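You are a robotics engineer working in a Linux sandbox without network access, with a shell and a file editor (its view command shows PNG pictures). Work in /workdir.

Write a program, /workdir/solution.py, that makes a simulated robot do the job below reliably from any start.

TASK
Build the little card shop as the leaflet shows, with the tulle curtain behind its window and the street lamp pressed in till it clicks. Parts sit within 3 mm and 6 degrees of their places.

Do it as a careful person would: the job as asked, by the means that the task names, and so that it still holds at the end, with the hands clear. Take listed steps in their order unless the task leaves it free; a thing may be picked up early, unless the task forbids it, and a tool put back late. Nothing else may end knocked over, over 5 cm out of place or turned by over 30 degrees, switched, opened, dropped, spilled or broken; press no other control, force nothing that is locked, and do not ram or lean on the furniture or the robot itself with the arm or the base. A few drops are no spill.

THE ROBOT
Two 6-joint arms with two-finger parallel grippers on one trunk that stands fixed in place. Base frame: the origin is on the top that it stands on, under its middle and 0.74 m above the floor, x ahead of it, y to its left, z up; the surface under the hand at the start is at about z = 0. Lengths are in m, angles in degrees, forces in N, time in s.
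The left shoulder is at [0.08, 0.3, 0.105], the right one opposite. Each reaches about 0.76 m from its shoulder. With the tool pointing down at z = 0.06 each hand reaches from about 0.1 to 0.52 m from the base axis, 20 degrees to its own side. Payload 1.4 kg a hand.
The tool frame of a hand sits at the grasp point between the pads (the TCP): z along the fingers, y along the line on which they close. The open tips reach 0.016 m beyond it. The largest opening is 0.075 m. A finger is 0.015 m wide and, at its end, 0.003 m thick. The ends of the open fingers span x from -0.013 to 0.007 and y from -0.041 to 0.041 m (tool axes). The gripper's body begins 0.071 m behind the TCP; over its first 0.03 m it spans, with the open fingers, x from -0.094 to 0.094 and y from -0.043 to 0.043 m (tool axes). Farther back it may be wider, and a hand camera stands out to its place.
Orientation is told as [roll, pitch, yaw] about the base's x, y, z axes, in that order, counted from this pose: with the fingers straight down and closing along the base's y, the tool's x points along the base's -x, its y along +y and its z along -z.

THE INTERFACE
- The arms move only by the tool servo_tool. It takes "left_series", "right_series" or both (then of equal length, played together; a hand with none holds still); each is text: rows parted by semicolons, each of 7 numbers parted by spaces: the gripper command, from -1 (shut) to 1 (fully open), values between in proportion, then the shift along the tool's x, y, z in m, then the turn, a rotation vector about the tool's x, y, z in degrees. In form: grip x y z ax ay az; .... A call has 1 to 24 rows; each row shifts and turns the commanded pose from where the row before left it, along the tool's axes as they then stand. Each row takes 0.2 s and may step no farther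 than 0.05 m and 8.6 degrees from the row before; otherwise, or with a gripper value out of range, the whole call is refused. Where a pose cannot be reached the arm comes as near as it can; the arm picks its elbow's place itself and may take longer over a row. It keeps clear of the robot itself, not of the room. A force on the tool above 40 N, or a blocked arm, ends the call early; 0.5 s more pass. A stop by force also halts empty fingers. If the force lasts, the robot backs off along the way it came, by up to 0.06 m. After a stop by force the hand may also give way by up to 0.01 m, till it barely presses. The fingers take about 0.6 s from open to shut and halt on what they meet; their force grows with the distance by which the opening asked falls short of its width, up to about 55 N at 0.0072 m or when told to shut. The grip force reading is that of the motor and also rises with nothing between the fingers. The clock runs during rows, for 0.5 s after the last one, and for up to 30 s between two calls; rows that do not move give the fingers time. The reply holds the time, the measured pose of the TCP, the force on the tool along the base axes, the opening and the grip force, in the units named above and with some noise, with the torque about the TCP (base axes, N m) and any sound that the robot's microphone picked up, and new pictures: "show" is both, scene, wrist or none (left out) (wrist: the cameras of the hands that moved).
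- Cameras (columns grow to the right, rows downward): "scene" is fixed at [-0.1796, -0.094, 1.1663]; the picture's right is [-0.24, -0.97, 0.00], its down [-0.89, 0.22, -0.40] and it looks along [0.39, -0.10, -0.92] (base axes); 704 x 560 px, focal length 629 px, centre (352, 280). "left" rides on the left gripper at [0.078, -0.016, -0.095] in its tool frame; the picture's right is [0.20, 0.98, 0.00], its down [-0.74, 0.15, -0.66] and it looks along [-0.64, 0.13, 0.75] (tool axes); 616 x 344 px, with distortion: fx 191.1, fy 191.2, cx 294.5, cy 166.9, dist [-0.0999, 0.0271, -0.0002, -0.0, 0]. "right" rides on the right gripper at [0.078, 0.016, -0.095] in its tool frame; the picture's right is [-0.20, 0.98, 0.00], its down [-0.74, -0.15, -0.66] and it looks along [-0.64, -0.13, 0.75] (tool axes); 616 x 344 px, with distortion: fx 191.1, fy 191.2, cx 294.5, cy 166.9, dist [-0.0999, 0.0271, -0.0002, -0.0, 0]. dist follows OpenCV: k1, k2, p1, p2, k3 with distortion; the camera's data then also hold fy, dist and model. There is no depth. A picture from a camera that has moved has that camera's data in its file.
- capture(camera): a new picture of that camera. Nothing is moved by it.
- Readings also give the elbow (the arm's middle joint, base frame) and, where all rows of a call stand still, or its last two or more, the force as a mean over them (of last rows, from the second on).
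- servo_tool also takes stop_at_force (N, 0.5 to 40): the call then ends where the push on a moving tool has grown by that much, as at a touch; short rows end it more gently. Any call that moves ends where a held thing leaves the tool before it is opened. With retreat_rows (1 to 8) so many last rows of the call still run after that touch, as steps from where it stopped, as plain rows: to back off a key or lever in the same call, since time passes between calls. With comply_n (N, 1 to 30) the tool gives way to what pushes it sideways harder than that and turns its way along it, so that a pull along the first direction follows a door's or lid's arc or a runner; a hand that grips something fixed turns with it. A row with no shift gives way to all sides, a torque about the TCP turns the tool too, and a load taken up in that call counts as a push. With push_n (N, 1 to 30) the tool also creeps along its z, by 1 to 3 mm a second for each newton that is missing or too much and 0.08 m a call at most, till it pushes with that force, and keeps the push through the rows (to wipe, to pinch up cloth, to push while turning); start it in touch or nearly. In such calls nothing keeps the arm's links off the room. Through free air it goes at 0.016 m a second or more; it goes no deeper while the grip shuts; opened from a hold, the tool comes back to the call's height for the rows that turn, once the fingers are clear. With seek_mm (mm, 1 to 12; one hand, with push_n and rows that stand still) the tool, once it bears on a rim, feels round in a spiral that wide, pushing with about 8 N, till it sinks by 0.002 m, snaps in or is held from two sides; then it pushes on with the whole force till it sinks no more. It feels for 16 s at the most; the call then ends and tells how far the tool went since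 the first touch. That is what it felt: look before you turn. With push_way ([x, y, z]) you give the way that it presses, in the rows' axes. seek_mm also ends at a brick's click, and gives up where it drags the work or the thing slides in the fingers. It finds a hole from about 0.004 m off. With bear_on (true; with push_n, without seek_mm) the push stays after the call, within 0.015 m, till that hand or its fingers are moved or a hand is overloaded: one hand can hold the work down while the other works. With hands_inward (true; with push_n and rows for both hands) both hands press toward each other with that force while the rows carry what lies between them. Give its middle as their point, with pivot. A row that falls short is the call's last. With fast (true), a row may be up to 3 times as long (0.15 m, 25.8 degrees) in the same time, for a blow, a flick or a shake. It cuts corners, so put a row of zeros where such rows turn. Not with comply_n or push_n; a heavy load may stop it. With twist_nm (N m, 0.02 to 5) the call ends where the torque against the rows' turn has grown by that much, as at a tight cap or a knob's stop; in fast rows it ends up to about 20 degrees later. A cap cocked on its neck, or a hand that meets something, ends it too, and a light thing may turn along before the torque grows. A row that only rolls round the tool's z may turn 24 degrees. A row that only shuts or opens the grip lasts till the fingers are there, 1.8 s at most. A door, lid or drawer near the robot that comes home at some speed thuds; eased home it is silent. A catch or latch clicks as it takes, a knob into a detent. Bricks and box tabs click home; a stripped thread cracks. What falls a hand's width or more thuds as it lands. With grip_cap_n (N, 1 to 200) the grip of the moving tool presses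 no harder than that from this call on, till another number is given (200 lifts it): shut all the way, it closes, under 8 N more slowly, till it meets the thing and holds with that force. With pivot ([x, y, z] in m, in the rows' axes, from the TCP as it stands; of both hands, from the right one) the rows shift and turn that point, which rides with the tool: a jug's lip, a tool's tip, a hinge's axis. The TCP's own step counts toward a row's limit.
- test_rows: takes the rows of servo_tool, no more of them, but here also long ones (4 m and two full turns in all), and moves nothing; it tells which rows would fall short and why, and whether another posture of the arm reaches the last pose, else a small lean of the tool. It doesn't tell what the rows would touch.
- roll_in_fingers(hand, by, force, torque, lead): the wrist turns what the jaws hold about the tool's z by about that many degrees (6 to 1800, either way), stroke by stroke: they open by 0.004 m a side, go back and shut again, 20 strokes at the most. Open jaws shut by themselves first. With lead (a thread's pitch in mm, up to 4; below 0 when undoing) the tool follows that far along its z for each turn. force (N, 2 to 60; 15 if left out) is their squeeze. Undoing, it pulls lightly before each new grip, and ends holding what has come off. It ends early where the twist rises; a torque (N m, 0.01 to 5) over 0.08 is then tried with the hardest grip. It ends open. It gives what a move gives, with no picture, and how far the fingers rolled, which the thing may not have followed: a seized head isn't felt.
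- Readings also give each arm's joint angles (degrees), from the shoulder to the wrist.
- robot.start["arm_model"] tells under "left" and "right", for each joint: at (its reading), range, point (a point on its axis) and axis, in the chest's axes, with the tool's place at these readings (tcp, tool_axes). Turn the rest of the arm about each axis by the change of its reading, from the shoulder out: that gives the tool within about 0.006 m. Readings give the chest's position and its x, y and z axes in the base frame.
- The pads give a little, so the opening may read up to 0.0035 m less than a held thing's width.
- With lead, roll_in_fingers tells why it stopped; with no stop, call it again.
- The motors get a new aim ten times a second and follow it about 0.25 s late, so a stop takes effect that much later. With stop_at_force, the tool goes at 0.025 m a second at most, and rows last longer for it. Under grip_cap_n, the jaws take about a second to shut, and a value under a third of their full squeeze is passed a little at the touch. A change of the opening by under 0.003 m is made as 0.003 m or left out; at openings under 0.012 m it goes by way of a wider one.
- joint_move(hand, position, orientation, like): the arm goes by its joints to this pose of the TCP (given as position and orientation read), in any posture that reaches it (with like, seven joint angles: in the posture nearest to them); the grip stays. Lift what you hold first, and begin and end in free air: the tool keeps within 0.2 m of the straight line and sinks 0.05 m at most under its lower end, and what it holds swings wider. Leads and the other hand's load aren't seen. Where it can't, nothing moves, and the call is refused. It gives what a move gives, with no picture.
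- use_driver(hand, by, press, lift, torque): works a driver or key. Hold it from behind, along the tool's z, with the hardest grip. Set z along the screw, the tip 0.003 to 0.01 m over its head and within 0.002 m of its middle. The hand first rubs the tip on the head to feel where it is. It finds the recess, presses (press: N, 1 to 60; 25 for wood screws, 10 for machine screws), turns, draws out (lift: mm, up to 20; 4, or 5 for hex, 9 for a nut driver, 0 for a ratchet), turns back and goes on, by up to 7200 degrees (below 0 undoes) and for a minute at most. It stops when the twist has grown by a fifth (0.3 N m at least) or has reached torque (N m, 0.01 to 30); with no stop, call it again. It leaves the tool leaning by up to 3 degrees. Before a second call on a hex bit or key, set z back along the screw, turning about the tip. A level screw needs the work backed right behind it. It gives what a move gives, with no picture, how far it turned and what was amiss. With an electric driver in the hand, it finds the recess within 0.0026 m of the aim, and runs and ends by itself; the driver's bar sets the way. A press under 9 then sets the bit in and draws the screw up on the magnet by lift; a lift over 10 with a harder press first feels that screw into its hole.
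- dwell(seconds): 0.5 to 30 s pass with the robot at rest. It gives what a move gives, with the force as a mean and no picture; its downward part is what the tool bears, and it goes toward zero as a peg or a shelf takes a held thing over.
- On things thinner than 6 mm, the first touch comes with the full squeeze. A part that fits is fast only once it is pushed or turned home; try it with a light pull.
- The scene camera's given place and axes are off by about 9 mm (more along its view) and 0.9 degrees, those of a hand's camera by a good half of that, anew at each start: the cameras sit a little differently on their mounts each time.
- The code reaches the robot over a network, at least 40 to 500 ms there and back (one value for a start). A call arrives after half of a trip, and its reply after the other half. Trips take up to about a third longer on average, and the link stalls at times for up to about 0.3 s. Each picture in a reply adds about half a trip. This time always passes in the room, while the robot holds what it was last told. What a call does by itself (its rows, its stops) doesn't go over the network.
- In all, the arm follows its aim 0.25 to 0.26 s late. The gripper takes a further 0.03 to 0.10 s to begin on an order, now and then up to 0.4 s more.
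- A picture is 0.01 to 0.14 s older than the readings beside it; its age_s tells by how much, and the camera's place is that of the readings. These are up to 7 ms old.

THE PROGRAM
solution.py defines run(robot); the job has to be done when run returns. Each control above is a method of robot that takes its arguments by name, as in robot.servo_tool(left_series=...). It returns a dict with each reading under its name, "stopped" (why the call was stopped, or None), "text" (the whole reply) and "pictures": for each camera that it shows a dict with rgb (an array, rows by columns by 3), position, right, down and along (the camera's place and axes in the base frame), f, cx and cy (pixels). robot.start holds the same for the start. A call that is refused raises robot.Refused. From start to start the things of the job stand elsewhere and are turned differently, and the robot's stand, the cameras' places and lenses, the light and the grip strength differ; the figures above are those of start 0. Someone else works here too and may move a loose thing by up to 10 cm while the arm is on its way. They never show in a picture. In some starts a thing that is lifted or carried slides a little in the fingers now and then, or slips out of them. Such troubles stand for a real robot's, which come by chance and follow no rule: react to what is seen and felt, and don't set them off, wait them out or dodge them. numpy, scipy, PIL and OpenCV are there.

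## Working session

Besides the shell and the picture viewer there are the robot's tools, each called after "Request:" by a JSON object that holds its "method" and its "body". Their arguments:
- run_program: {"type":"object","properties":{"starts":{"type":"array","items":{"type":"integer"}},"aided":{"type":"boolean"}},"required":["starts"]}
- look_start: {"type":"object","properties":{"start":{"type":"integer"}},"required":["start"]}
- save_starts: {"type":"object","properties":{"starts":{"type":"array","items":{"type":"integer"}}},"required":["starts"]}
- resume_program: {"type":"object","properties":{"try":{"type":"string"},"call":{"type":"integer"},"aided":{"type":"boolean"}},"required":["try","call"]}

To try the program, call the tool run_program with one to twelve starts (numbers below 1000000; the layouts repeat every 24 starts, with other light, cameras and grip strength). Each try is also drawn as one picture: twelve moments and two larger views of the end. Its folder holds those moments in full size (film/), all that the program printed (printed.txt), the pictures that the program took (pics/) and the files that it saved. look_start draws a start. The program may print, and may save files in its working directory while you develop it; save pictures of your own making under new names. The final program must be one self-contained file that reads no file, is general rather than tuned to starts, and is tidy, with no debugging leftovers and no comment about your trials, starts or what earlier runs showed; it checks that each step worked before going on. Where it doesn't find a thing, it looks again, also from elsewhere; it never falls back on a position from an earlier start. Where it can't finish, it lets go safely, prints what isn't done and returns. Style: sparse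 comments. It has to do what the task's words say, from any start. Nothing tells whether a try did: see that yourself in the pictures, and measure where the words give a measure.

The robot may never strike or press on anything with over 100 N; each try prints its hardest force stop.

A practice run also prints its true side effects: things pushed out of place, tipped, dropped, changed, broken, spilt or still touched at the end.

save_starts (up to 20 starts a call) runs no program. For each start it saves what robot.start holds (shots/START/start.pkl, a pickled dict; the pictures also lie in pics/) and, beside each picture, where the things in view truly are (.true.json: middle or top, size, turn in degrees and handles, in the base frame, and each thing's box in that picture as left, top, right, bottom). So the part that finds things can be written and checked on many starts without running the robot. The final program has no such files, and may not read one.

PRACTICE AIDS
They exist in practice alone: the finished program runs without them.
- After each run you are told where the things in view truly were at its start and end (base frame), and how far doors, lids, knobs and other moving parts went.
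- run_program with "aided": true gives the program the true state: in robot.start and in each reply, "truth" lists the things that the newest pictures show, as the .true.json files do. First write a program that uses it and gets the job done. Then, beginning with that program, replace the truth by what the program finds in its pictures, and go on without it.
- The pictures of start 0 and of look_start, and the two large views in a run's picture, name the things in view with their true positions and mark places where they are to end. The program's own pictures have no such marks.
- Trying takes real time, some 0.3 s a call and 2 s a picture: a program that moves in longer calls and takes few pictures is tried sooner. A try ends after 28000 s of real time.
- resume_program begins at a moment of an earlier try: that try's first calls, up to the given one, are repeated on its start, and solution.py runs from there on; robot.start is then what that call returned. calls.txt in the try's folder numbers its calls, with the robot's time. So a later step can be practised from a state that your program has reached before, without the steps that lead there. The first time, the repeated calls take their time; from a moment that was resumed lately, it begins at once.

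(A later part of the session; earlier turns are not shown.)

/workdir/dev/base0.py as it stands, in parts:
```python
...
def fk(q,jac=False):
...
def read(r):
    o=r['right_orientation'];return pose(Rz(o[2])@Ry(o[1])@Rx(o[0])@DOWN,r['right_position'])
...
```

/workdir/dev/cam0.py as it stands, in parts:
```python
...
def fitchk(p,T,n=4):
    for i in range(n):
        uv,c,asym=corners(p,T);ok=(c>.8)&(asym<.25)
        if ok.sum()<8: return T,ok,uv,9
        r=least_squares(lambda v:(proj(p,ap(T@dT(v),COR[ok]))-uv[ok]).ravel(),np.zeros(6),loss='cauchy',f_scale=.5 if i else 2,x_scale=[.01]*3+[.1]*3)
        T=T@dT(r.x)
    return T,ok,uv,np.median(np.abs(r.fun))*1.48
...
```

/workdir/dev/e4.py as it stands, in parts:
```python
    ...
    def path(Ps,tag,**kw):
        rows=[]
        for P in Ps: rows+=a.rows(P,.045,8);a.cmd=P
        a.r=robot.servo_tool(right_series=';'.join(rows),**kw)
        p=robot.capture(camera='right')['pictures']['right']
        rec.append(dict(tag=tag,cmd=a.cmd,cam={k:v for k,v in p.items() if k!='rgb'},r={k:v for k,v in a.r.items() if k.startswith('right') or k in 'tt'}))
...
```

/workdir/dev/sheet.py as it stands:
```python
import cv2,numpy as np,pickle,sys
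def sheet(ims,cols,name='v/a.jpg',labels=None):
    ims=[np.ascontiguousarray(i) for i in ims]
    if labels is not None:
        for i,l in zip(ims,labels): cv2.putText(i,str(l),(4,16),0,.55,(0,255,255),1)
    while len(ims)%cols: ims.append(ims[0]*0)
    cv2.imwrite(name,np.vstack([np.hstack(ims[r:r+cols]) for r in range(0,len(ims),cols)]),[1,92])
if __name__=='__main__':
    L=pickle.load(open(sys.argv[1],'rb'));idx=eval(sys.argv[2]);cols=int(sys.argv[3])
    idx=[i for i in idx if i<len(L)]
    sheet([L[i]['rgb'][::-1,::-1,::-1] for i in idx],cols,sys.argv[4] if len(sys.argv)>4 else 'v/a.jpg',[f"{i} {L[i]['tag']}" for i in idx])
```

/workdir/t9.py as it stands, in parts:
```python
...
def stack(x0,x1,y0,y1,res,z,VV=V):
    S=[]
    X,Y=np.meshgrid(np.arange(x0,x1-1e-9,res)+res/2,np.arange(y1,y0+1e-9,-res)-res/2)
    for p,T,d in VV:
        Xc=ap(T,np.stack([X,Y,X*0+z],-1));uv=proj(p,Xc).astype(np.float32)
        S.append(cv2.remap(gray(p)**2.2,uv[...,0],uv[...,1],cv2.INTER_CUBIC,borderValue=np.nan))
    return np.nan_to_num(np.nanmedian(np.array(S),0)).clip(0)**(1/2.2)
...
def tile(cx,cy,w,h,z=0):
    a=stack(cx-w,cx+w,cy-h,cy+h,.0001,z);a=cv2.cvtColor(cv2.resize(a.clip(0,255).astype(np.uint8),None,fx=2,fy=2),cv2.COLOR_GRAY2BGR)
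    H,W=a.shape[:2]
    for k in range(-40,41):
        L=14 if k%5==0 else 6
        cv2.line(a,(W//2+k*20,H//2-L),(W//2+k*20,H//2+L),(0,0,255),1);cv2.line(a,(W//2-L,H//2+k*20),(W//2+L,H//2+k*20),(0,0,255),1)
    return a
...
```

```bash
mkdir -p /workdir/src; cd /workdir; cat > src/a_geom.py <<'E'
"""Builds the little card shop with the right arm and its hand camera.

Lengths are in mm and angles in degrees; poses are 4x4 matrices.
"""
import itertools
import math

import cv2
import numpy as np
from scipy.optimize import least_squares
from scipy.spatial import cKDTree
from scipy.spatial.transform import Rotation


# ---------------------------------------------------------------- poses

def shift(x=0., y=0., z=0.):
    x, y, z = np.broadcast_arrays(x, y, z)
    T = np.tile(np.eye(4), x.shape + (1, 1))
    T[..., :3, 3] = np.stack([x, y, z], -1)
    return T


def turn(axis, angle):
    a = np.radians(angle)
    i, j = {'x': (1, 2), 'y': (2, 0), 'z': (0, 1)}[axis]
    T = np.tile(np.eye(4), np.shape(a) + (1, 1))
    T[..., i, i] = T[..., j, j] = np.cos(a)
    T[..., j, i], T[..., i, j] = np.sin(a), -np.sin(a)
    return T


def frame(v):
    """Pose from a shift and a rotation vector."""
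    v = np.asarray(v, float)
    T = shift(v[..., 0], v[..., 1], v[..., 2])
    R = Rotation.from_rotvec(v[..., 3:].reshape(-1, 3), degrees=True).as_matrix()
    T[..., :3, :3] = R.reshape(v.shape[:-1] + (3, 3))
    return T


def vector(T):
    w = Rotation.from_matrix(T[..., :3, :3].reshape(-1, 3, 3)).as_rotvec(degrees=True)
    return np.concatenate([T[..., :3, 3], w.reshape(T.shape[:-2] + (3,))], -1)


def inv(T):
    U = T.copy()
    U[..., :3, :3] = np.swapaxes(T[..., :3, :3], -1, -2)
    U[..., :3, 3] = -(U[..., :3, :3] @ T[..., :3, 3:])[..., 0]
    return U


def apply(T, X):
    """Points (n, 3) under one pose or a stack of poses."""
    return np.asarray(X, float) @ np.swapaxes(T[..., :3, :3], -1, -2) + T[..., None, :3, 3]


def unit(v):
    return v / (np.linalg.norm(v, axis=-1, keepdims=True) + 1e-12)


def wrap(angle):
    return (angle + 180) % 360 - 180


def yaw_of(T):
    return np.degrees(np.arctan2(T[..., 1, 0], T[..., 0, 0]))


def tilt_of(T):
    return np.degrees(np.arccos(np.clip(T[..., 2, 2], -1, 1)))


def level(T, z):
    return shift(T[0, 3], T[1, 3], z) @ turn('z', yaw_of(T))


def grid(*axes):
    return np.stack(np.meshgrid(*axes, indexing='ij'), -1).reshape(-1, len(axes)).astype(float)


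def span(reach, step):
    n = round(reach / step)
    return np.arange(-n, n + 1) * step


# ---------------------------------------------------------------- the arm

DOWN = turn('y', 180)
BASE = np.array([60., -300., 0.])
WRIST_TO_TCP = shift(44, 0, 166.3)
LOWEST = np.array([-148, -88, 2, -88, 2, -118.])
HIGHEST = np.array([173, 118, 175, 88, 178, 118.])
MOUNT = np.array([[-.20277, -.73895, -.64252, 76.71], [.97923, -.15286, -.13323, 16.4],
                  [.00023, -.65619, .7546, -93.86], [0, 0, 0, 1]])
MOUNT = frame(vector(MOUNT))


def links(q):
    """Frames of the shoulder, elbow, forearm end, wrist and TCP."""
    q = np.moveaxis(np.asarray(q, float), -1, 0)
    shoulder = shift(*BASE) @ turn('z', q[0]) @ shift(20, 0, 105) @ turn('y', q[1])
    elbow = shoulder @ shift(0, 0, 264) @ turn('y', q[2] - 90)
    forearm = elbow @ shift(245, 0, 60) @ turn('y', q[3] - 90)
    wrist = forearm @ shift(0, 0, -74) @ turn('x', 90 - q[4]) @ turn('z', -q[5]) @ DOWN
    return shoulder, elbow, forearm, wrist, wrist @ WRIST_TO_TCP


def forward(q):
    return links(q)[-1]


def inverse(T):
    """Joint angles for TCP poses, NaN where out of reach."""
    W = T @ inv(WRIST_TO_TCP)
    x, y, z = np.moveaxis(W[..., :3, 3] - BASE, -1, 0)
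    swing = np.degrees(np.arctan2(y, x))
    M = turn('z', -swing) @ W @ DOWN
    pitch = np.arctan2(M[..., 0, 2], M[..., 2, 2])
    out, up = np.hypot(x, y) - 20 + 74 * np.sin(pitch), z - 105 + 74 * np.cos(pitch)
    a, b = 264, math.hypot(245, 60)
    cos = (out ** 2 + up ** 2 - a * a - b * b) / (2 * a * b)
    bend = np.arccos(np.where(np.abs(cos) <= 1, cos, np.nan))
    q2 = np.degrees(np.arctan2(out, up) - np.arctan2(b * np.sin(bend), a + b * np.cos(bend)))
    q3 = np.degrees(bend + math.atan2(60, 245))
    return np.stack([swing, q2, q3, np.degrees(pitch) + 180 - q2 - q3,
                     90 + np.degrees(np.arcsin(np.clip(M[..., 1, 2], -1, 1))),
                     -np.degrees(np.arctan2(M[..., 1, 0], M[..., 1, 1]))], -1)


def joint_room(q):
    return np.nan_to_num(np.minimum(q - LOWEST, HIGHEST - q).min(-1), nan=-99)


def jacobian(q):
    """Motion of the TCP in its own axes per degree of each joint."""
    return vector(inv(forward(q)) @ forward(q + .01 * np.eye(6))).T / .01
E
cat > src/b_shape.py <<'E'


# ---------------------------------------------------------------- shapes

def box(x0, x1, y0, y1, z0, z1):
    return np.array([oblong(x0, x1, y0, y1, z) for z in (z0, z1)])


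def oblong(x0, x1, y0, y1, z):
    return np.array([(x0, y0, z), (x1, y0, z), (x1, y1, z), (x0, y1, z)], float)


def circle(r, z, x=0., y=0., sides=24):
    a = np.arange(sides) * 2 * np.pi / sides
    return np.stack([x + r * np.cos(a), y + r * np.sin(a), z + 0 * a], -1)


def lathe(*profile):
    return np.array([circle(r, z) for r, z in profile])


def upright(outline, y):
    return np.array([(x, y, z) for x, z in outline], float)


def panel(outline, thickness=3.):
    return np.array([upright(outline, y) for y in (thickness / 2, -thickness / 2)])


class Shape:
    """Solids lofted through convex rings, and marks (closed outlines) on their faces."""

    def __init__(self, lofts, marks=(), step=1.5):
        edges, self.pieces = [], []
        for rings in lofts:
            beside = np.roll(rings, -1, 1)
            sides = unit(np.cross(beside[1:] - rings[:-1], rings[1:] - beside[:-1]))
            axis = unit(np.cross(rings[0] - rings[0].mean(0), beside[0] - rings[0]).sum(0))
            cap = np.tile(axis, (1, rings.shape[1], 1))
            faces = np.concatenate([-cap, sides, cap])
            edges.append(np.concatenate([rings, beside, faces[:-1], faces[1:]], -1))
            edges.append(np.concatenate([rings[:-1], rings[1:], np.roll(sides, 1, 1), sides], -1))
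            for low, high, n in zip(rings, rings[1:], sides):
                if (high[0] - low[0]) @ axis > .01:
                    n, corners = np.vstack([n, -axis, axis]), np.vstack([low, high])
                    middle = corners.mean(0)
                    self.pieces.append((n, (corners @ n.T).max(0), middle,
                                        np.linalg.norm(corners - middle, axis=1).max()))
        for outline, normal in marks:
            n = np.tile(normal, (len(outline), 1))
            edges.append(np.hstack([outline, np.roll(outline, -1, 0), n, n]))
        marked = sum(len(outline) for outline, _ in marks)
        a, b, n1, n2 = np.split(np.vstack([e.reshape(-1, 12) for e in edges]), 4, 1)
        sharp = ((n1 * n2).sum(1) < .8) | (np.arange(len(a)) >= len(a) - marked)
        length = np.linalg.norm(b - a, axis=1)
        count = np.ceil(length / step).astype(int)
        k = np.repeat(np.arange(len(a)), count)
        t = np.concatenate([(np.arange(c) + .5) / max(c, 1) for c in count])
        self.points = a[k] + (b - a)[k] * t[:, None]
        self.along = (b - a)[k] / count[k, None]
        self.normals, self.sharp = np.stack([n1[k], n2[k]]), sharp[k]
        self.corners = np.vstack([rings.reshape(-1, 3) for rings in lofts])
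        self.top = self.corners[:, 2].max()

    def hides(self, eye, X, grow):
        """Which of the sight lines from the eye to X pass through the shape."""
        ray = X - eye
        length = np.linalg.norm(ray, axis=1)
        ray, hidden = ray / length[:, None], np.zeros(len(X), bool)
        for n, d, middle, radius in self.pieces:
            ahead = np.clip(ray @ (middle - eye), 0, length)
            k = np.flatnonzero(np.linalg.norm(eye + ray * ahead[:, None] - middle, axis=1)
                               < radius + 2 * abs(grow))
            rate = ray[k] @ n.T + 1e-12
            t = (d + grow - n @ eye) / rate
            enter = np.where(rate < 0, t, 0).max(1)
            hidden[k] |= enter < np.minimum(np.where(rate > 0, t, 1e9).min(1), length[k])
        return hidden

    def distance(self, X, limit=40.):
        out = np.full(len(X), limit)
        for n, d, middle, radius in self.pieces:
            k = np.flatnonzero(((X - middle) ** 2).sum(1) < (radius + limit) ** 2)
            out[k] = np.minimum(out[k], (X[k] @ n.T - d).max(1))
        return out
E
cat > src/d_view.py <<'E'


# ---------------------------------------------------------------- pictures

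def sample(image, uv):
    flat = uv.reshape(-1, 2).astype(np.float32)
    rows = np.pad(flat, ((0, 1024 - len(flat) % 1024), (0, 0))).reshape(-1, 1024, 2)
    out = cv2.remap(image, rows, None, cv2.INTER_LINEAR, borderMode=cv2.BORDER_REPLICATE)
    return out.reshape((-1,) + image.shape[2:])[:len(flat)].reshape(uv.shape[:-1] + image.shape[2:])


class View:
    """One picture of the hand camera."""

    def __init__(self, picture, gap):
        self.rgb = picture['rgb'].astype(np.float32)
        self.grey = self.rgb.mean(2)
        self.light = (self.rgb / 255) ** 2.2
        self.focal = np.array([picture['f'], picture.get('fy', picture['f'])])
        self.centre = np.array([picture['cx'], picture['cy']])
        self.dist = np.asarray(picture.get('dist', np.zeros(5)))
        told = shift(*np.asarray(picture['position']) * 1000)
        told[:3, :3] = np.transpose([picture['right'], picture['down'], picture['along']])
        self.q = inverse(frame(vector(told)) @ inv(MOUNT))
        self.gap = gap
        self.hand = self.camera = self.board = None

    def warp(self, xy):
        k1, k2, p1, p2, k3 = self.dist
        x, y = xy[..., 0], xy[..., 1]
        r = np.minimum(x * x + y * y, 6)
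        gain = 1 + r * (k1 + r * (k2 + r * k3))
        return np.stack([x * gain + 2 * p1 * x * y + p2 * (r + 2 * x * x),
                         y * gain + 2 * p2 * x * y + p1 * (r + 2 * y * y)], -1)

    def pixel(self, X):
        """Pixels of points in the camera's frame."""
        xy = np.clip(X[..., :2] / np.maximum(X[..., 2:], 1e-3), -9, 9)
        return np.where(X[..., 2:] > 5, self.warp(xy) * self.focal + self.centre, -99)

    def ray(self, uv):
        xy = seen = (uv - self.centre) / self.focal
        for _ in range(15):
            xy = xy + .8 * (seen - self.warp(xy))
        return np.concatenate([xy, np.ones_like(xy[..., :1])], -1)

    def inside(self, uv, border=3):
        return ((uv > border) & (uv < np.array(self.grey.shape[::-1]) - 1 - border)).all(-1)

    def on_plane(self, uv, z):
        d = self.ray(uv) @ self.camera[:3, :3].T
        return self.camera[:3, 3] + d * (z - self.camera[2, 3]) / np.minimum(d[..., 2:], -1e-3)

    def hidden(self, X, screens, grow=1.):
        """Which of the world points X lie behind one of the (shape, pose) screens."""
        out = np.zeros(len(X), bool)
        for shape, T in screens:
            local = apply(inv(T), np.vstack([self.camera[:3, 3], X]))
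            out |= shape.hides(local[0], local[1:], grow)
        return out

    def outline(self, shape, T, screens=()):
        """Points on the edges of a shape that can be seen from here, and their directions."""
        eye = (inv(T) @ self.camera)[:3, 3]
        front = ((eye - shape.points) * shape.normals).sum(-1) > 0
        k = np.flatnonzero((front[0] != front[1]) | (front[0] & shape.sharp))
        k = k[self.inside(self.pixel(apply(inv(self.camera) @ T, shape.points[k])))]
        k = k[~shape.hides(eye, shape.points[k], -.1)]
        k = k[~self.hidden(apply(T, shape.points[k]), screens)]
        return shape.points[k], shape.along[k]

    def project_edges(self, T, points, along):
        """Pixel, normal and length in the picture of each piece of edge."""
        T = inv(self.camera) @ T
        uv = self.pixel(apply(T, points))
        way = self.pixel(apply(T, points + along)) - uv
        return uv, unit(way[..., ::-1] * [1, -1]), np.linalg.norm(way, axis=-1)

    def find_edges(self, uv, normal, reach):
        """Offset along each normal of the likeliest edge, and its contrast from 0 to 1."""
        steps = np.arange(-reach - 1.5, reach + 1.6, .5)
        line = uv[:, None] + normal[:, None] * steps[:, None]
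        side = normal[:, None, ::-1] * [.7, -.7]
        light = sum(sample(self.light, line + k * side) for k in (-1, 0, 1)) / 3
        light = (light[:, :-2] + 2 * light[:, 1:-1] + light[:, 2:]) / 4
        scale = (light.mean(1, keepdims=True) + .01) ** .6
        slope = np.linalg.norm((light[:, 2:] - light[:, :-2]) / scale, axis=2)
        a, b, c, at = slope[:, :-2], slope[:, 1:-1], slope[:, 2:], steps[3:-3]
        contrast = np.where((b >= a) & (b > c), b * b / (b * b + .12 ** 2), 0)
        best = (contrast * np.exp(-(at / reach) ** 2)).argmax(1)
        a, b, c, contrast = (x[np.arange(len(uv)), best] for x in (a, b, c, contrast))
        return at[best] + .25 * np.clip((c - a) / (2 * b - a - c + 1e-9), -1, 1), contrast
E
cat > dev/lib.py <<'E'
import sys,pickle,glob,time
sys.path.insert(0,'/workdir/dev')
for _f in sorted(glob.glob('/workdir/src/[a-y]_*.py')): exec(compile(open(_f).read(),_f,'exec'))
np.set_printoptions(precision=2,suppress=True,linewidth=190)
from sheet import sheet
def zoom(v,uv,S=5,pad=15,size=None,pts=(),gam=.75,flip=True):
    lo=np.floor(uv.min(0)-pad).astype(int);hi=np.ceil(uv.max(0)+pad).astype(int)
    if size: c=(lo+hi)/2;S=min(size[0]/(hi[0]-lo[0]),size[1]/(hi[1]-lo[1]));lo=c-np.array(size)/S/2;wh=size
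    else: wh=tuple(((hi-lo)*S).astype(int))
    A=np.array([[S,0,-lo[0]*S],[0,S,-lo[1]*S]],float)
    if flip: A=-A;A[:,2]+=np.array(wh)-1
    im=cv2.warpAffine((255*(v.rgb[...,::-1]/255)**gam).astype(np.uint8),A,tuple(int(x) for x in wh),flags=cv2.INTER_CUBIC)
    for P,col in pts:
        for p in P@A[:,:2].T+A[:,2]: cv2.circle(im,tuple((p*16).astype(int).tolist()),12,col,-1,cv2.LINE_AA,4)
    return im
E
python - <<'E'
import sys;sys.path.insert(0,'/workdir/dev')
from lib import *
import base0
rng=np.random.default_rng(0)
q=np.array([10,20,80,70,100,30.])+rng.uniform(-30,30,(5,6))
T=forward(q);print(np.abs(inverse(T)-q).max(),T[0],base0.fk(q[0])*[1,1,1,1000])
L=pickle.load(open('runs/008_start7/log.pkl','rb'))
for p in L[5:9]: print(View(p,0).q-p['q'])
E
```

```text
4.973799150320701e-14 [[   0.0529    0.2321    0.9713  508.2518]
 [   0.771     0.6086   -0.1874 -203.6453]
 [  -0.6347    0.7587   -0.1467  481.4704]
 [   0.        0.        0.        1.    ]] [[   0.0529    0.2321    0.9713  508.2518]
 [   0.771     0.6086   -0.1874 -203.6453]
 [  -0.6347    0.7587   -0.1467  481.4704]
 [   0.        0.        0.     1000.    ]]
[-0.0441  0.0401 -0.0087  0.0022 -0.0185 -0.0495]
[-0.0215  0.0398 -0.1031  0.0588  0.0033  0.0365]
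[-0.0336  0.0796 -0.0523  0.1085 -0.0367 -0.027 ]
[-0.0282  0.0637 -0.0702  0.0733 -0.0852 -0.0017]
```

```bash
cd /workdir; cat > src/e_board.py <<'E'


# ---------------------------------------------------------------- the plinth's chequered floor

def chequer_corners(view):
    """Pixels about which the picture is a point-symmetric saddle."""
    s = cv2.GaussianBlur(np.log(view.grey + 20), (0, 0), 1.2)
    gy, gx = np.gradient(s)
    gxy, gxx = np.gradient(gx)
    saddle = gxy * gxy - gxx * np.gradient(gy, axis=0)
    peak = (saddle == cv2.dilate(saddle, np.ones((5, 5)))) & (saddle > 2e-4)
    uv = np.argwhere(peak)[:, ::-1].astype(float)
    uv = uv[view.inside(uv, 4)]
    maps, ring = np.dstack([s, gx, gy]), circle(2.6, 0, sides=16)[:8, :2]
    for _ in range(4):
        a, b = sample(maps, uv[:, None] + ring), sample(maps, uv[:, None] - ring)
        odd, J = (a - b)[..., :1], (a - b)[..., 1:]
        Jt = np.swapaxes(J, 1, 2)
        uv -= np.clip(np.linalg.solve(Jt @ J + 1e-6 * np.eye(2), Jt @ odd)[..., 0], -1, 1)
    uv = uv[np.abs(odd).mean((1, 2)) < .3 * (a + b)[..., 0].std(1)]
    return np.delete(uv, cKDTree(uv).query_pairs(2, output_type='ndarray')[:, 1], 0)


def grow_lattice(view, uv):
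    """The largest 10 mm lattice among the corners: its pixels, points and pose in the camera."""
    P = view.on_plane(uv, FLOOR)[:, :2] @ [1, 1j]
    near = np.abs(P - complex(*view.camera[:2, 3])) < 400
    uv, P = uv[near], P[near]
    if len(P) < 12:
        return None
    flat = np.c_[P.real, P.imag]
    arms = (P[cKDTree(flat).query(flat, 5)[1][:, 1:]] - P[:, None]) / 10
    square = (np.abs((arms ** 4).mean(1)) / (np.abs(arms) ** 4).mean(1) - np.abs(arms.mean(1))
              - np.abs(np.log(np.abs(arms))).mean(1))
    rays, best = view.ray(uv)[:, :2], (11, None)
    for seed in np.argsort(-square)[:5]:
        cell = 10 * np.abs(arms[seed]).mean() * np.exp(1j * np.angle((arms[seed] ** 4).mean()) / 4)
        ij = np.c_[((P - P[seed]) / cell).real, ((P - P[seed]) / cell).imag]
        for radius in (1.6, 2.5, 3.5, 5, 7, 10, 20):
            index = np.round(ij)
            ok = (np.abs(ij - index).max(1) < .25) & (np.hypot(*index.T) < radius)
            H = cv2.findHomography(rays[ok], index[ok], cv2.RANSAC, .2)[0] if ok.sum() > 5 else None
            if H is None:
                break
            ij = cv2.perspectiveTransform(rays[None], H)[0]
        else:
            ok &= np.abs(ij - index).max(1) < .12
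            if ok.sum() > best[0]:
                T = shift(*flat[seed]) @ turn('z', np.angle(cell, deg=True))
                best = ok.sum(), (uv[ok], np.c_[index[ok] * 10, np.full(ok.sum(), FLOOR)],
                                  inv(view.camera) @ T)
    return best[1]


def floor_kind(x, y):
    """0 white tile, 1 dark tile, 2 paving, 3 socket, 4 beside the plinth."""
    kind = np.where(y > -20, (x // 10 + y // 10) % 2, 2)
    for outline in SOCKETS.values():
        (x0, y0, _), (x1, y1, _) = outline.min(0), outline.max(0)
        kind[(x > x0) & (x < x1) & (y > y0) & (y < y1)] = 3
    return np.where((np.abs(x) > 100) | (np.abs(y) > 80), 4, kind)


def rank_placements(view, T, points, screens):
    """Scores for the ways in which the plinth can lie on the lattice T, and their poses."""
    cells = grid(np.arange(-235, 240, 10), np.arange(-235, 240, 10), [FLOOR])
    uv = view.pixel(apply(T, cells))
    seen = view.inside(uv, 1) & ~view.hidden(apply(view.camera @ T, cells), screens)
    colour = np.log(sample(cv2.GaussianBlur(view.rgb, (0, 0), .8), uv) + 3).reshape(48, 48, 3)
    i, j = (points[:, :2] // 10 + 24).astype(int).T
    around = np.stack([colour[i - a, j - b] for a in (0, 1) for b in (0, 1)], 1)
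    dark, white = np.median(np.sort(around, 1)[:, 1:3], 0)
    shade = (colour - white).mean(2) / (dark - white).mean()
    warmth = (colour - white) @ [1, 0, -1]
    kinds = [(.05, .22, 0, .06), (1, .25, -.1, .12), (.2, .22, -.06, .06), (1.5, .4, 0, .2),
             (.3, .3, .25, .1)]
    fit = np.log([np.exp(-((shade - a) / b) ** 2 / 2 - ((warmth - c) / d) ** 2 / 2) / (b * d) + 1.5
                  for a, b, c, d in kinds]) * seen.reshape(48, 48)
    fit -= fit.max(0) / 2
    for a, b in itertools.product((0, 1), repeat=2):
        fit[2:, i - a, j - b] -= 1
    kind = floor_kind(*grid(np.arange(-115, 120, 10), np.arange(-95, 100, 10)).T).reshape(24, 20)
    scores, poses = [], []
    for quarter in range(4):
        plan = np.rot90(kind, quarter)
        score = sum(cv2.matchTemplate(np.float32(f), np.float32(plan == k), cv2.TM_CCORR)
                    for k, f in enumerate(fit))
        xy = (grid(*map(range, score.shape)) + np.array(plan.shape) / 2 - 24) * 10
        scores.append(score.ravel())
        poses.append(shift(*xy.T) @ turn('z', 90 * quarter))
    return np.concatenate(scores), np.concatenate(poses)


def read_floor(view, screens, expected=None):
    """The plinth's pose in the camera's frame and its covariance, or None."""
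    lattice = grow_lattice(view, chequer_corners(view))
    if lattice is None:
        return None
    uv, points, T = lattice

    def solve(T, points):
        return least_squares(lambda v: (view.pixel(apply(T @ frame(v), points)) - uv).ravel(),
                             np.zeros(6), loss='cauchy', f_scale=.3)
    for _ in range(2):
        T = T @ frame(solve(T, points).x)
    scores, poses = rank_placements(view, T, points, screens)
    if expected is not None:
        off = vector(inv(expected) @ view.camera @ T @ poses)
        scores[(np.hypot(off[:, 0], off[:, 1]) < 5) & (np.abs(off[:, 5]) < 6)] += 45
    second, first = np.argsort(scores)[-2:]
    view.dbg = len(uv), scores[first], scores[first] - scores[second]
    if scores[first] - scores[second] < 20:
        return None
    T = T @ poses[first]
    fit = solve(T, apply(inv(poses[first]), points))
    if np.median(np.abs(fit.fun)) > .3:
        return None
    return T, np.linalg.inv(fit.jac.T @ fit.jac + 1e-6 * np.eye(6)) * .25 ** 2
E
cat > src/c_parts.py <<'E'


# ---------------------------------------------------------------- the kit

FLOOR = 16.
UP = (0, 0, 1)
SOCKETS = {
    'counter': oblong(-53.4, -14.6, 23.6, 44.4, FLOOR),
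    'dress form': circle(10.9, FLOOR, 26, 14),
    'curtain': oblong(-7.4, 59.4, -9.7, -6.3, FLOOR),
    'gate': oblong(-58.4, -17.6, -40.7, -37.3, FLOOR),
    'left pot': circle(10.2, FLOOR, 6, -58),
    'right pot': circle(10.2, FLOOR, 46, -58),
    'lamp': circle(9.3, FLOOR, -80, -60),
}


def hand_shape(gap):
    """The fingers at an opening, and the gripper's body, in the tool's frame."""
    sections = [(-60, -90, 22), (-48, -58, 22), (-27, -37, 15), (-5, -21, 6), (16, -7, 2)]
    fingers = [np.array([oblong(back, 4, *sorted([side * gap / 2, side * (gap / 2 + thick)]), z)
                         for z, back, thick in sections]) for side in (1, -1)]
    return Shape(fingers + [box(-94, 8, -45, 45, -90, -60), box(-75, -13, -31, 31, -190, -90)])
E
cat > /tmp/t.py <<'E'
import sys;sys.path.insert(0,'/workdir/dev')
from lib import *
import cam0
for run in ['008_start7','006_start2','006_start19','005_start2']:
  L=pickle.load(open(f'runs/{run}/log.pkl','rb'));print(run,len(L))
  out=[]
  for i,p in enumerate(L):
    if p['cam']!='right' or (run[:3]=='006' and (i<50 or i>72)): continue
    v=View(p,p.get('gap',.075)*1000);v.hand=forward(v.q);v.camera=v.hand@MOUNT;v.dbg=None
    t=time.time();b=read_floor(v,[(hand_shape(v.gap),v.hand)]);t=time.time()-t
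    s='%d %s %s %.2fs'%(i,p['tag'],np.round(v.dbg) if v.dbg else None,t)
    if b:
        T=b[0].copy();T=T@shift(0,0,16);T[:3,3]/=1000;T2,ok,uv,e=cam0.fitchk(p,T);D=inv(T)@T2;D[:3,3]*=1000
        s+=' %s %s %s'%(vector(v.camera@b[0]).round(0),vector(D),np.sqrt(np.diag(b[1])))
    if run[:3] in('008','005') or not b: print(s)
E
python /tmp/t.py
```

```text
008_start7 32
0 grip [ 96. 263.  22.] 0.05s [ 279. -403.   -4.   -2.    2.  -95.] [0. 0. 0. 0. 0. 0.] [0.1386 0.0425 0.2207 0.1456 0.0966 0.0238]
1 grip [ 95. 268.  21.] 0.04s [ 279. -403.   -4.   -2.    2.  -95.] [0. 0. 0. 0. 0. 0.] [0.1268 0.0338 0.1987 0.1055 0.087  0.0237]
2 grip [ 97. 269.  22.] 0.03s [ 279. -403.   -5.   -2.    2.  -95.] [0. 0. 0. 0. 0. 0.] [0.137  0.0392 0.222  0.1286 0.1004 0.0238]
3 grip [ 97. 264.  20.] 0.03s [ 279. -403.   -5.   -2.    2.  -95.] [0. 0. 0. 0. 0. 0.] [0.1411 0.0446 0.2299 0.153  0.1024 0.0241]
4 grip [ 96. 265.  19.] 0.03s
5 grip [ 97. 268.  21.] 0.03s [ 279. -403.   -5.   -2.    2.  -95.] [0. 0. 0. 0. 0. 0.] [0.1411 0.045  0.2288 0.1558 0.1015 0.024 ]
6 cal [155. 391.   2.] 0.04s
7 cal [136. 405.  26.] 0.04s [ 272. -397.   -9.   -2.    1.  -95.] [0. 0. 0. 0. 0. 0.] [0.0357 0.0715 0.1813 0.2176 0.1214 0.0338]
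8 cal [134. 272.  22.] 0.04s [ 288. -405.   -9.   -1.    2.  -95.] [0. 0. 0. 0. 0. 0.] [0.0323 0.0686 0.1434 0.1494 0.0535 0.0217]
9 cal [126. 351.   3.] 0.03s
10 cal [109. 410.  28.] 0.04s [ 278. -416.   -8.   -1.    3.  -95.] [0. 0. 0. 0. 0. 0.] [0.0674 0.0962 0.3266 0.3103 0.2251 0.0452]
11 cal [104. 433.  26.] 0.04s [ 278. -416.   -9.    0.    3.  -95.] [0. 0. 0. 0. 0. 0.] [0.0523 0.0817 0.2449 0.3201 0.2338 0.0372]
12 cal [106. 381.  29.] 0.03s [ 279. -416.   -8.   -0.    3.  -95.] [ 0. -0.  0.  0.  0.  0.] [0.1032 0.1214 0.361  0.2573 0.1863 0.0657]
13 cal [135. 514.  27.] 0.04s [ 273. -420.   -8.   -2.    2.  -95.] [0. 0. 0. 0. 0. 0.] [0.0443 0.0821 0.1782 0.1634 0.1074 0.0485]
14 little street lamp None 0.01s
15 little dress form None 0.01s
16 little dress form [ 26. 165.   2.] 0.04s
17 lattice roof [110.  90.   0.] 0.06s
18 lattice roof None 0.01s
19 back [ 26. 101.   3.] 0.05s
20 back [38. 88.  0.] 0.04s
21 back [21. 98.  0.] 0.05s
006_start2 94
50 rand [138. 450.   0.] 0.04s
54 rand [142. 385.   2.] 0.04s
56 rand [142. 347.  10.] 0.04s
57 rand [126. 461.  14.] 0.03s
58 rand [134. 476.  14.] 0.03s
60 rand [135. 449.  10.] 0.04s
61 rand [135. 492.   6.] 0.03s
66 rand [104. 269.   9.] 0.03s
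67 rand [ 30. 131.   3.] 0.03s
69 rand [137. 354.  16.] 0.03s
70 rand [115. 461.   5.] 0.03s
72 rand [134. 464.  12.] 0.04s
006_start19 94
50 rand [ 98. 264.  10.] 0.03s
51 rand [ 66. 252.  10.] 0.03s
53 rand [149. 358.   7.] 0.03s
54 rand [148. 431.   1.] 0.03s
57 rand [114. 327.   6.] 0.03s
61 rand [ 93. 253.   0.] 0.04s
63 rand [125. 278.   2.] 0.03s
64 rand [ 54. 150.   1.] 0.03s
67 rand [128. 504.  18.] 0.03s
70 rand [134. 344.   2.] 0.05s
005_start2 36
0 grip [ 60. 211.   2.] 0.04s
1 grip [ 61. 212.   1.] 0.03s
2 grip [ 61. 211.   2.] 0.03s
3 grip [ 60. 212.   3.] 0.04s
4 plinth [151. 344.  17.] 0.04s
5 plinth [154. 448.  29.] 0.05s [ 266. -349.   -9.    2.    0.  -98.] [0. 0. 0. 0. 0. 0.] [0.0313 0.064  0.1326 0.2176 0.12   0.0284]
6 plinth [140. 497.   8.] 0.04s
7 plinth [140. 455.  35.] 0.04s [ 256. -335.  -11.    2.    0.  -98.] [0. 0. 0. 0. 0. 0.] [0.0368 0.0731 0.1844 0.1973 0.1245 0.0371]
8 plinth [121. 441.  62.] 0.04s [ 254. -333.  -12.    2.    1.  -98.] [0. 0. 0. 0. 0. 0.] [0.0405 0.0781 0.2146 0.2205 0.128  0.0392]
9 plinth [ 97. 383.  63.] 0.04s [ 257. -331.  -12.    4.    1.  -98.] [-0.  0.  0.  0.  0.  0.] [0.0447 0.052  0.1893 0.1135 0.1321 0.0435]
10 plinth [152. 451.   6.] 0.03s
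11 plinth [112. 381.  17.] 0.03s
12 plinth [ 89. 409.  30.] 0.03s [ 262. -365.   -4.    2.   -2.  -98.] [0. 0. 0. 0. 0. 0.] [0.0675 0.103  0.2737 0.4209 0.2361 0.042 ]
13 post [ 77. 225.   7.] 0.04s
14 post [ 80. 230.   5.] 0.03s
15 post [122. 323.  20.] 0.04s [ 264. -346.  -12.    3.    0.  -99.] [0. 0. 0. 0. 0. 0.] [0.0575 0.0336 0.0951 0.0892 0.0602 0.0217]
16 post [ 63. 208.   3.] 0.04s
17 rack [135. 326.  32.] 0.04s [ 252. -327.  -18.    3.    2.  -98.] [0. 0. 0. 0. 0. 0.] [0.1678 0.0308 0.1532 0.0795 0.0477 0.0221]
18 rack [122. 469.  51.] 0.04s [ 251. -326.  -17.    2.    2.  -98.] [0. 0. 0. 0. 0. 0.] [0.2827 0.1086 0.2672 0.1001 0.0804 0.0342]
19 rack [ 95. 467.  12.] 0.04s
20 rack None 0.01s
21 rack [23. 76.  2.] 0.03s
22 rack None 0.01s
23 rack None 0.01s
24 rack [28. 91.  1.] 0.04s
25 rack [23. 95.  1.] 0.05s
26 parts [ 38. 153.   1.] 0.03s
27 parts None 0.01s
28 parts None 0.01s
29 parts [72. 82.  1.] 0.05s
30 parts [72. 85.  1.] 0.05s
31 parts None 0.01s
32 parts None 0.01s
33 parts None 0.01s
34 parts None 0.01s
35 parts None 0.01s
```

```bash
cd /workdir; sed -i 's/0 white tile, 1 dark tile/0 dark tile, 1 white tile/; s/kinds = \[(.05, .22, 0, .06), (1, .25, -.1, .12),/kinds = [(1, .25, -.1, .12), (.05, .22, 0, .06),/' src/e_board.py; python /tmp/t.py | cut -c1-150 | grep -v None
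```

```text
008_start7 32
0 grip [ 96. 290.  78.] 0.05s [ 269. -402.   -4.   -2.    2.  -95.] [ 0.0342  0.0047 -0.0744  0.0166 -0.0353 -0.009 ] [0.1385 0.0425 0.2281 0.1456 0.0
1 grip [ 95. 297.  79.] 0.04s [ 269. -402.   -4.   -2.    2.  -95.] [ 0.0294 -0.0031 -0.0924  0.0691 -0.024  -0.0095] [0.1271 0.0338 0.2033 0.1055 0.0
2 grip [ 97. 296.  77.] 0.04s [ 269. -402.   -4.   -2.    2.  -95.] [ 0.018   0.0001  0.0468 -0.0649  0.0132  0.0056] [0.137  0.0392 0.2298 0.1286 0.1
3 grip [ 97. 291.  73.] 0.04s [ 269. -402.   -4.   -2.    2.  -95.] [-0.0099 -0.0031  0.057  -0.0188  0.0244  0.0028] [0.141  0.0446 0.2393 0.153  0.1
4 grip [ 96. 293.  76.] 0.04s [ 269. -402.   -4.   -2.    2.  -95.] [ 0.0732 -0.0016 -0.096  -0.0359 -0.0512  0.0061] [0.1301 0.0434 0.2244 0.1479 0.0
5 grip [ 97. 296.  77.] 0.04s [ 269. -403.   -4.   -2.    2.  -95.] [-0.072  -0.012   0.064   0.1323  0.0431  0.0031] [0.1409 0.045  0.2384 0.1558 0.1
6 cal [155. 466. 145.] 0.04s [ 276. -405.   -7.   -1.    3.  -95.] [-0.12    0.069  -0.2029 -0.0092 -0.3566 -0.1071] [0.0353 0.0698 0.1661 0.1573 0.07
7 cal [136. 463. 109.] 0.05s [ 271. -407.   -9.   -2.    1.  -95.] [-0.0569  0.0035  0.032  -0.089  -0.2655 -0.0367] [0.0357 0.0712 0.1858 0.2176 0.12
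8 cal [134. 312.  97.] 0.05s [ 278. -404.   -8.   -1.    2.  -95.] [-0.0882  0.0256 -0.276   0.3247 -0.2144 -0.0934] [0.0339 0.0686 0.1603 0.1494 0.05
9 cal [126. 412. 114.] 0.04s [ 280. -399.   -6.   -1.    4.  -95.] [ 0.0415 -0.0209  0.0513  0.0132  0.1121  0.045 ] [0.0371 0.0799 0.2077 0.2008 0.12
10 cal [109. 461.  88.] 0.04s [ 279. -406.   -8.   -1.    3.  -95.] [ 0.0105 -0.0095 -0.0224  0.0189  0.1058  0.006 ] [0.0674 0.0969 0.3544 0.3103 0.2
11 cal [104. 484. 103.] 0.04s [ 279. -406.   -9.    0.    3.  -95.] [-0.0121  0.0071 -0.1603  0.1117 -0.0919 -0.0109] [0.0523 0.0826 0.2665 0.3201 0.2
12 cal [106. 429.  83.] 0.04s [ 279. -406.   -8.   -0.    3.  -95.] [ 0.0496  0.0276 -0.2174  0.1476  0.0001  0.0119] [0.1032 0.1227 0.3816 0.2573 0.1
13 cal [135. 622. 222.] 0.05s [ 274. -410.   -8.   -2.    2.  -95.] [-0.0006 -0.1004  0.3294 -0.1736  0.1756  0.0587] [0.0443 0.0824 0.1816 0.1634 0.1
16 little dress form [ 26. 171.  12.] 0.04s
17 lattice roof [110.  93.   5.] 0.07s
19 back [26. 98.  0.] 0.05s
20 back [38. 88.  0.] 0.05s
21 back [ 21. 100.   2.] 0.05s
006_start2 94
63 rand [ 62. 268.  19.] 0.03s
64 rand [ 84. 252.  20.] 0.04s
67 rand [ 30. 133.   3.] 0.04s
006_start19 94
005_start2 36
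0 grip [ 60. 229.  39.] 0.04s [ 257. -343.  -13.    2.    1.  -98.] [-0.0461 -0.0097 -0.6198  0.828  -0.0465  0.0279] [0.1268 0.0654 0.423  0.2264 0.1
1 grip [ 61. 230.  38.] 0.04s [ 257. -343.  -13.    2.    1.  -98.] [-0.0603  0.0091 -0.5747  0.7152 -0.0381 -0.014 ] [0.0795 0.0462 0.2468 0.1451 0.0
2 grip [ 61. 229.  40.] 0.04s [ 257. -343.  -12.    1.    2.  -98.] [-0.0226  0.0057 -1.5847  1.7602 -0.1675  0.0331] [0.0934 0.0957 0.4382 0.3413 0.1
3 grip [ 60. 231.  39.] 0.04s [ 257. -343.  -13.    2.    1.  -98.] [-0.0607 -0.0051 -0.0473  0.3151  0.0648  0.03  ] [0.11   0.0464 0.3181 0.1445 0.1
4 plinth [151. 394. 109.] 0.04s [ 256. -346.  -10.    2.    0.  -98.] [-0.0111 -0.0008 -0.0611 -0.018  -0.0766 -0.001 ] [0.0289 0.0573 0.1398 0.2256 0
5 plinth [154. 526. 182.] 0.05s [ 256. -347.   -9.    2.    0.  -98.] [-0.0467  0.012  -0.2687  0.2679 -0.176  -0.0268] [0.0327 0.064  0.1582 0.2176 0
6 plinth [140. 614. 220.] 0.04s [ 256. -348.   -8.    1.   -0.  -99.] [ 0.1471 -0.0474  0.0653  0.1916  0.4368  0.1417] [0.0415 0.0749 0.1617 0.1795 0
7 plinth [140. 534. 193.] 0.04s [ 254. -345.  -11.    2.    0.  -98.] [ 0.0186 -0.0326  0.0561  0.1192  0.1675  0.0087] [0.0368 0.0718 0.1764 0.1973 0
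8 plinth [121. 481. 111.] 0.04s [ 252. -343.  -12.    2.    1.  -98.] [-0.0187  0.0153 -0.1075  0.0583 -0.1216 -0.0211] [0.0405 0.0792 0.2149 0.2205 0
9 plinth [ 97. 415.  93.] 0.04s [ 256. -341.  -13.    4.    1.  -98.] [-0.072  -0.0649  1.2706 -0.9679 -0.8376 -0.0595] [0.0447 0.0558 0.2031 0.1135 0
10 plinth [152. 555. 194.] 0.04s [ 258. -349.   -8.    2.   -1.  -99.] [ 0.0428  0.0093  0.1325 -0.2601  0.1359  0.0319] [0.0299 0.0522 0.1368 0.1736 
11 plinth [112. 424.  73.] 0.04s [ 261. -351.   -7.    2.   -2.  -99.] [-0.0025  0.0169  0.1284 -0.2551 -0.0315 -0.0052] [0.0462 0.052  0.2253 0.1397 
12 plinth [ 89. 450.  73.] 0.03s [ 263. -355.   -4.    2.   -2.  -98.] [ 0.0052  0.0017  0.0235 -0.0383  0.012  -0.001 ] [0.0675 0.1022 0.2989 0.4209 
13 post [ 77. 252.  62.] 0.04s [ 255. -344.  -13.    3.    0.  -98.] [ 0.0397 -0.0005  0.1504 -0.2899 -0.0341  0.0102] [0.052  0.0389 0.1507 0.1262 0.
14 post [ 80. 260.  63.] 0.04s [ 252. -344.  -13.    2.    1.  -98.] [ 0.0034 -0.0139 -0.3021  0.2941 -0.0669 -0.0034] [0.0607 0.0395 0.1398 0.1251 0.
15 post [122. 358.  89.] 0.04s [ 254. -345.  -12.    3.    0.  -99.] [ 0.0311 -0.0123 -0.0636 -0.0518 -0.0691  0.0103] [0.0592 0.0336 0.1012 0.0892 0.
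16 post [ 63. 218.  22.] 0.04s [ 251. -344.  -13.    1.    1.  -98.] [-0.0291  0.0143 -0.467   0.7078  0.3469  0.0551] [0.0618 0.08   0.3096 0.27   0.
17 rack [135. 345.  70.] 0.04s [ 250. -336.  -18.    3.    2.  -98.] [ 0.2784  0.0216 -0.2168 -0.0704 -0.079   0.002 ] [0.1678 0.0317 0.1475 0.0795 0.
18 rack [122. 527. 168.] 0.05s [ 250. -336.  -18.    2.    2.  -98.] [ 0.2739  0.086  -0.3073  0.0197 -0.0613 -0.0245] [0.2827 0.1063 0.2558 0.1001 0.
19 rack [ 95. 547. 188.] 0.04s [ 248. -335.  -18.    2.    3.  -98.] [ 0.6894  0.4843 -0.7434 -0.0448 -0.2171 -0.0827] [0.1717 0.126  0.1798 0.1333 0.
21 rack [23. 78.  3.] 0.03s
24 rack [28. 96.  6.] 0.04s
25 rack [23. 96.  1.] 0.05s
26 parts [ 38. 153.   6.] 0.03s
29 parts [72. 80.  4.] 0.05s
30 parts [72. 86.  1.] 0.05s
```

```bash
cd /workdir; python - <<'E'
s=open('src/e_board.py').read()
a=s.index('def chequer_corners');b=s.index('def grow_lattice')
s=s[:a]+'''def centre_corners(image, uv, arms):
    """Moves pixels to where the image is point-symmetric; also tells which came to be so."""
    maps = np.dstack([image, *np.gradient(image)[::-1]])
    for _ in range(5):
        a, b = sample(maps, uv[:, None] + arms), sample(maps, uv[:, None] - arms)
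        odd, J = (a - b)[..., :1], (a - b)[..., 1:]
        Jt = np.swapaxes(J, 1, 2)
        uv = uv - np.clip(np.linalg.solve(Jt @ J + 1e-6 * np.eye(2), Jt @ odd)[..., 0], -1, 1)
    return uv, (a + b)[..., 0], odd[..., 0].std(1) < .25 * (a + b)[..., 0].std(1)


def chequer_corners(view):
    smooth = cv2.GaussianBlur(np.log(view.grey + 20), (0, 0), 1.2)
    gy, gx = np.gradient(smooth)
    gxy, gxx = np.gradient(gx)
    saddle = gxy * gxy - gxx * np.gradient(gy, axis=0)
    peak = (saddle == cv2.dilate(saddle, np.ones((5, 5)))) & (saddle > 2e-4)
    uv = np.argwhere(peak)[:, ::-1].astype(float)
    uv, _, ok = centre_corners(smooth, uv[view.inside(uv, 4)], circle(2.6, 0, sides=16)[:8, :2])
    return np.delete(uv[ok], cKDTree(uv[ok]).query_pairs(2, output_type='ndarray')[:, 1], 0)


def tile_corners(view, T):
    """The floor's corners that show clearly near where the pose T puts them."""
    points = grid(span(90, 10), np.arange(-10, 71, 10), [FLOOR])
    arms = grid(span(3.5, 1.4) + .7, [.7, 2.1, 3.5], [0])
    arms = arms[np.abs(arms[:, 0]) < 4]
    near = [view.pixel(apply(T, (points[:, None] + k * arms).reshape(-1, 3))) for k in (1, -1)]
    uv, values, ok = centre_corners(view.grey, view.pixel(apply(T, points)),
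                                    (near[0] - near[1]).reshape(len(points), -1, 2) / 2)
    pattern = unit(np.tanh(arms[:, 0] / 1.5) * np.tanh(arms[:, 1] / 1.5))
    match = unit(values - values.mean(1, keepdims=True)) @ pattern
    ok &= (match * (-1) ** (points[:, :2].sum(1) / 10) < -.8) & (values.std(1) > 8)
    ok &= view.inside(uv, 5)
    return uv[ok], points[ok]


'''+s[b:]
a=s.index('    def solve(T, points)')
s=s[:a]+'''    def solve():
        return least_squares(lambda v: (view.pixel(apply(T @ frame(v), points)) - uv).ravel(),
                             np.zeros(6), loss='cauchy', f_scale=.3)
    for _ in range(2):
        T = T @ frame(solve().x)
    scores, poses = rank_placements(view, T, points, screens)
    if expected is not None:
        off = vector(inv(expected) @ view.camera @ T @ poses)
        scores[(np.hypot(off[:, 0], off[:, 1]) < 5) & (np.abs(off[:, 5]) < 6)] += 45
    second, first = np.argsort(scores)[-2:]
    view.dbg = len(uv), scores[first], scores[first] - scores[second]
    if scores[first] - scores[second] < 25:
        return None
    T = T @ poses[first]
    for _ in range(2):
        uv, points = tile_corners(view, T)
        if len(uv) < 10:
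            return None
        fit = solve()
        T = T @ frame(fit.x)
    view.dbg += len(uv), np.median(np.abs(fit.fun)) * 100
    if np.median(np.abs(fit.fun)) > .3:
        return None
    return T, np.linalg.inv(fit.jac.T @ fit.jac + 1e-6 * np.eye(6)) * .2 ** 2
'''
open('src/e_board.py','w').write(s)
E
sed -i 's/^np.set_printoptions.*/np.set_printoptions(precision=2,suppress=True,linewidth=190)/; s/^import cam0/import cam0;np.set_printoptions(precision=2)/' /tmp/t.py; python /tmp/t.py | cut -c1-170 | grep -v None | grep -v grip | head -34
```

```text
008_start7 32
6 cal [150. 465. 147. 136.   5.] 0.06s [ 276. -405.   -7.   -2.    2.  -95.] [-0.02  0.02 -0.   -0.04 -0.04 -0.02] [0.03 0.05 0.13 0.13 0.09 0.03]
7 cal [132. 465. 109. 123.   3.] 0.06s [ 271. -407.   -9.   -2.    1.  -95.] [-0.01  0.02 -0.05  0.04 -0.01 -0.01] [0.03 0.06 0.15 0.17 0.1  0.03]
8 cal [132. 313.  95. 120.   5.] 0.07s [ 278. -404.   -8.   -1.    2.  -95.] [-0.01  0.01  0.01 -0.03 -0.03 -0.01] [0.03 0.07 0.16 0.15 0.09 0.04]
9 cal [123. 415. 114. 119.   3.] 0.06s [ 280. -399.   -6.   -1.    4.  -95.] [-0.01  0.03 -0.05  0.05 -0.02 -0.01] [0.03 0.06 0.16 0.16 0.1  0.03]
10 cal [106. 469.  90. 102.   5.] 0.06s [ 279. -406.   -8.   -0.    3.  -95.] [-0.01  0.01 -0.14  0.05 -0.08 -0.01] [0.05 0.07 0.26 0.23 0.17 0.04]
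11 cal [103. 488. 103.  97.   3.] 0.06s [ 279. -406.   -9.    0.    3.  -95.] [-0.02  0.02 -0.04 -0.03 -0.03 -0.02] [0.04 0.07 0.2  0.26 0.18 0.03]
12 cal [104. 434.  85. 105.   3.] 0.06s [ 279. -406.   -8.   -0.    3.  -95.] [ 0.02  0.05 -0.16  0.03 -0.05 -0.02] [0.07 0.09 0.27 0.18 0.13 0.05]
13 cal [132. 626. 226. 122.   4.] 0.06s [ 273. -410.   -8.   -2.    2.  -95.] [ 0.    0.01  0.   -0.03 -0.01 -0.  ] [0.03 0.07 0.16 0.15 0.1  0.04]
16 little dress form [ 25. 155.   5.] 0.04s
17 lattice roof [ 97. 104.   1.] 0.06s
19 back [30. 99. 12.] 0.05s
21 back [19. 90.  0.] 0.05s
006_start2 94
62 rand [ 74. 312.  22.] 0.04s
63 rand [ 65. 268.  23.] 0.04s
64 rand [ 85. 254.  20.] 0.04s
67 rand [ 34. 126.   1.] 0.04s
006_start19 94
005_start2 36
4 plinth [146. 393. 107. 140.   5.] 0.06s [ 256. -346.  -10.    2.   -0.  -98.] [ 0.01  0.   -0.03  0.04  0.02  0.  ] [0.02 0.05 0.11 0.19 0.08 0.02]
5 plinth [156. 536. 189. 144.   6.] 0.06s [ 256. -347.   -9.    2.   -0.  -99.] [-0.    0.02 -0.02 -0.02 -0.01 -0.  ] [0.02 0.05 0.12 0.16 0.09 0.02]
6 plinth [138. 611. 224. 126.   7.] 0.06s [ 256. -348.   -8.    2.    0.  -98.] [ 0.01  0.03 -0.04  0.04  0.03  0.01] [0.03 0.07 0.15 0.17 0.1  0.04]
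7 plinth [137. 548. 195. 132.   4.] 0.07s [ 254. -345.  -11.    2.    1.  -98.] [-0.01  0.01 -0.06  0.06 -0.02 -0.01] [0.03 0.05 0.13 0.15 0.09 0.03]
8 plinth [121. 480. 110. 117.   3.] 0.06s [ 252. -343.  -12.    2.    1.  -98.] [ 0.    0.01 -0.05  0.05  0.    0.01] [0.03 0.06 0.17 0.17 0.1  0.03]
9 plinth [ 95. 422.  90.  88.   5.] 0.07s [ 255. -341.  -11.    2.    1.  -98.] [ 0.01  0.    0.    0.03 -0.01  0.  ] [0.05 0.08 0.28 0.24 0.2  0.04]
10 plinth [154. 555. 194. 139.   4.] 0.06s [ 258. -349.   -8.    2.   -1.  -99.] [ 0.    0.01 -0.   -0.04  0.   -0.  ] [0.02 0.04 0.11 0.15 0.09 0.02]
11 plinth [113. 426.  71. 105.   5.] 0.06s [ 261. -351.   -6.    2.   -1.  -99.] [-0.01  0.02 -0.05  0.01 -0.03 -0.01] [0.04 0.07 0.24 0.27 0.16 0.03]
12 plinth [ 90. 452.  74.  87.   3.] 0.06s [ 263. -355.   -4.    2.   -2.  -98.] [-0.01  0.01 -0.09  0.06 -0.07 -0.01] [0.05 0.07 0.23 0.3  0.18 0.03]
13 post [ 74. 256.  66.  67.   5.] 0.07s [ 255. -344.  -13.    2.    0.  -98.] [-0.   -0.   -0.05  0.05 -0.02 -0.  ] [0.06 0.05 0.2  0.19 0.08 0.02]
14 post [ 80. 262.  61.  67.   4.] 0.06s [ 253. -344.  -13.    2.    0.  -98.] [ 0.01 -0.   -0.06  0.07  0.    0.01] [0.06 0.04 0.15 0.13 0.06 0.02]
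15 post [119. 358.  91. 108.   5.] 0.06s [ 254. -345.  -12.    2.    0.  -99.] [ 0.    0.01 -0.06  0.04 -0.03 -0.  ] [0.05 0.03 0.09 0.07 0.05 0.02]
16 post [ 62. 219.  22.] 0.05s
17 rack [136. 347.  70. 123.   5.] 0.06s [ 250. -337.  -18.    2.    2.  -98.] [ 0.01 -0.01 -0.01 -0.   -0.01 -0.  ] [0.16 0.02 0.13 0.07 0.05 0.02]
```

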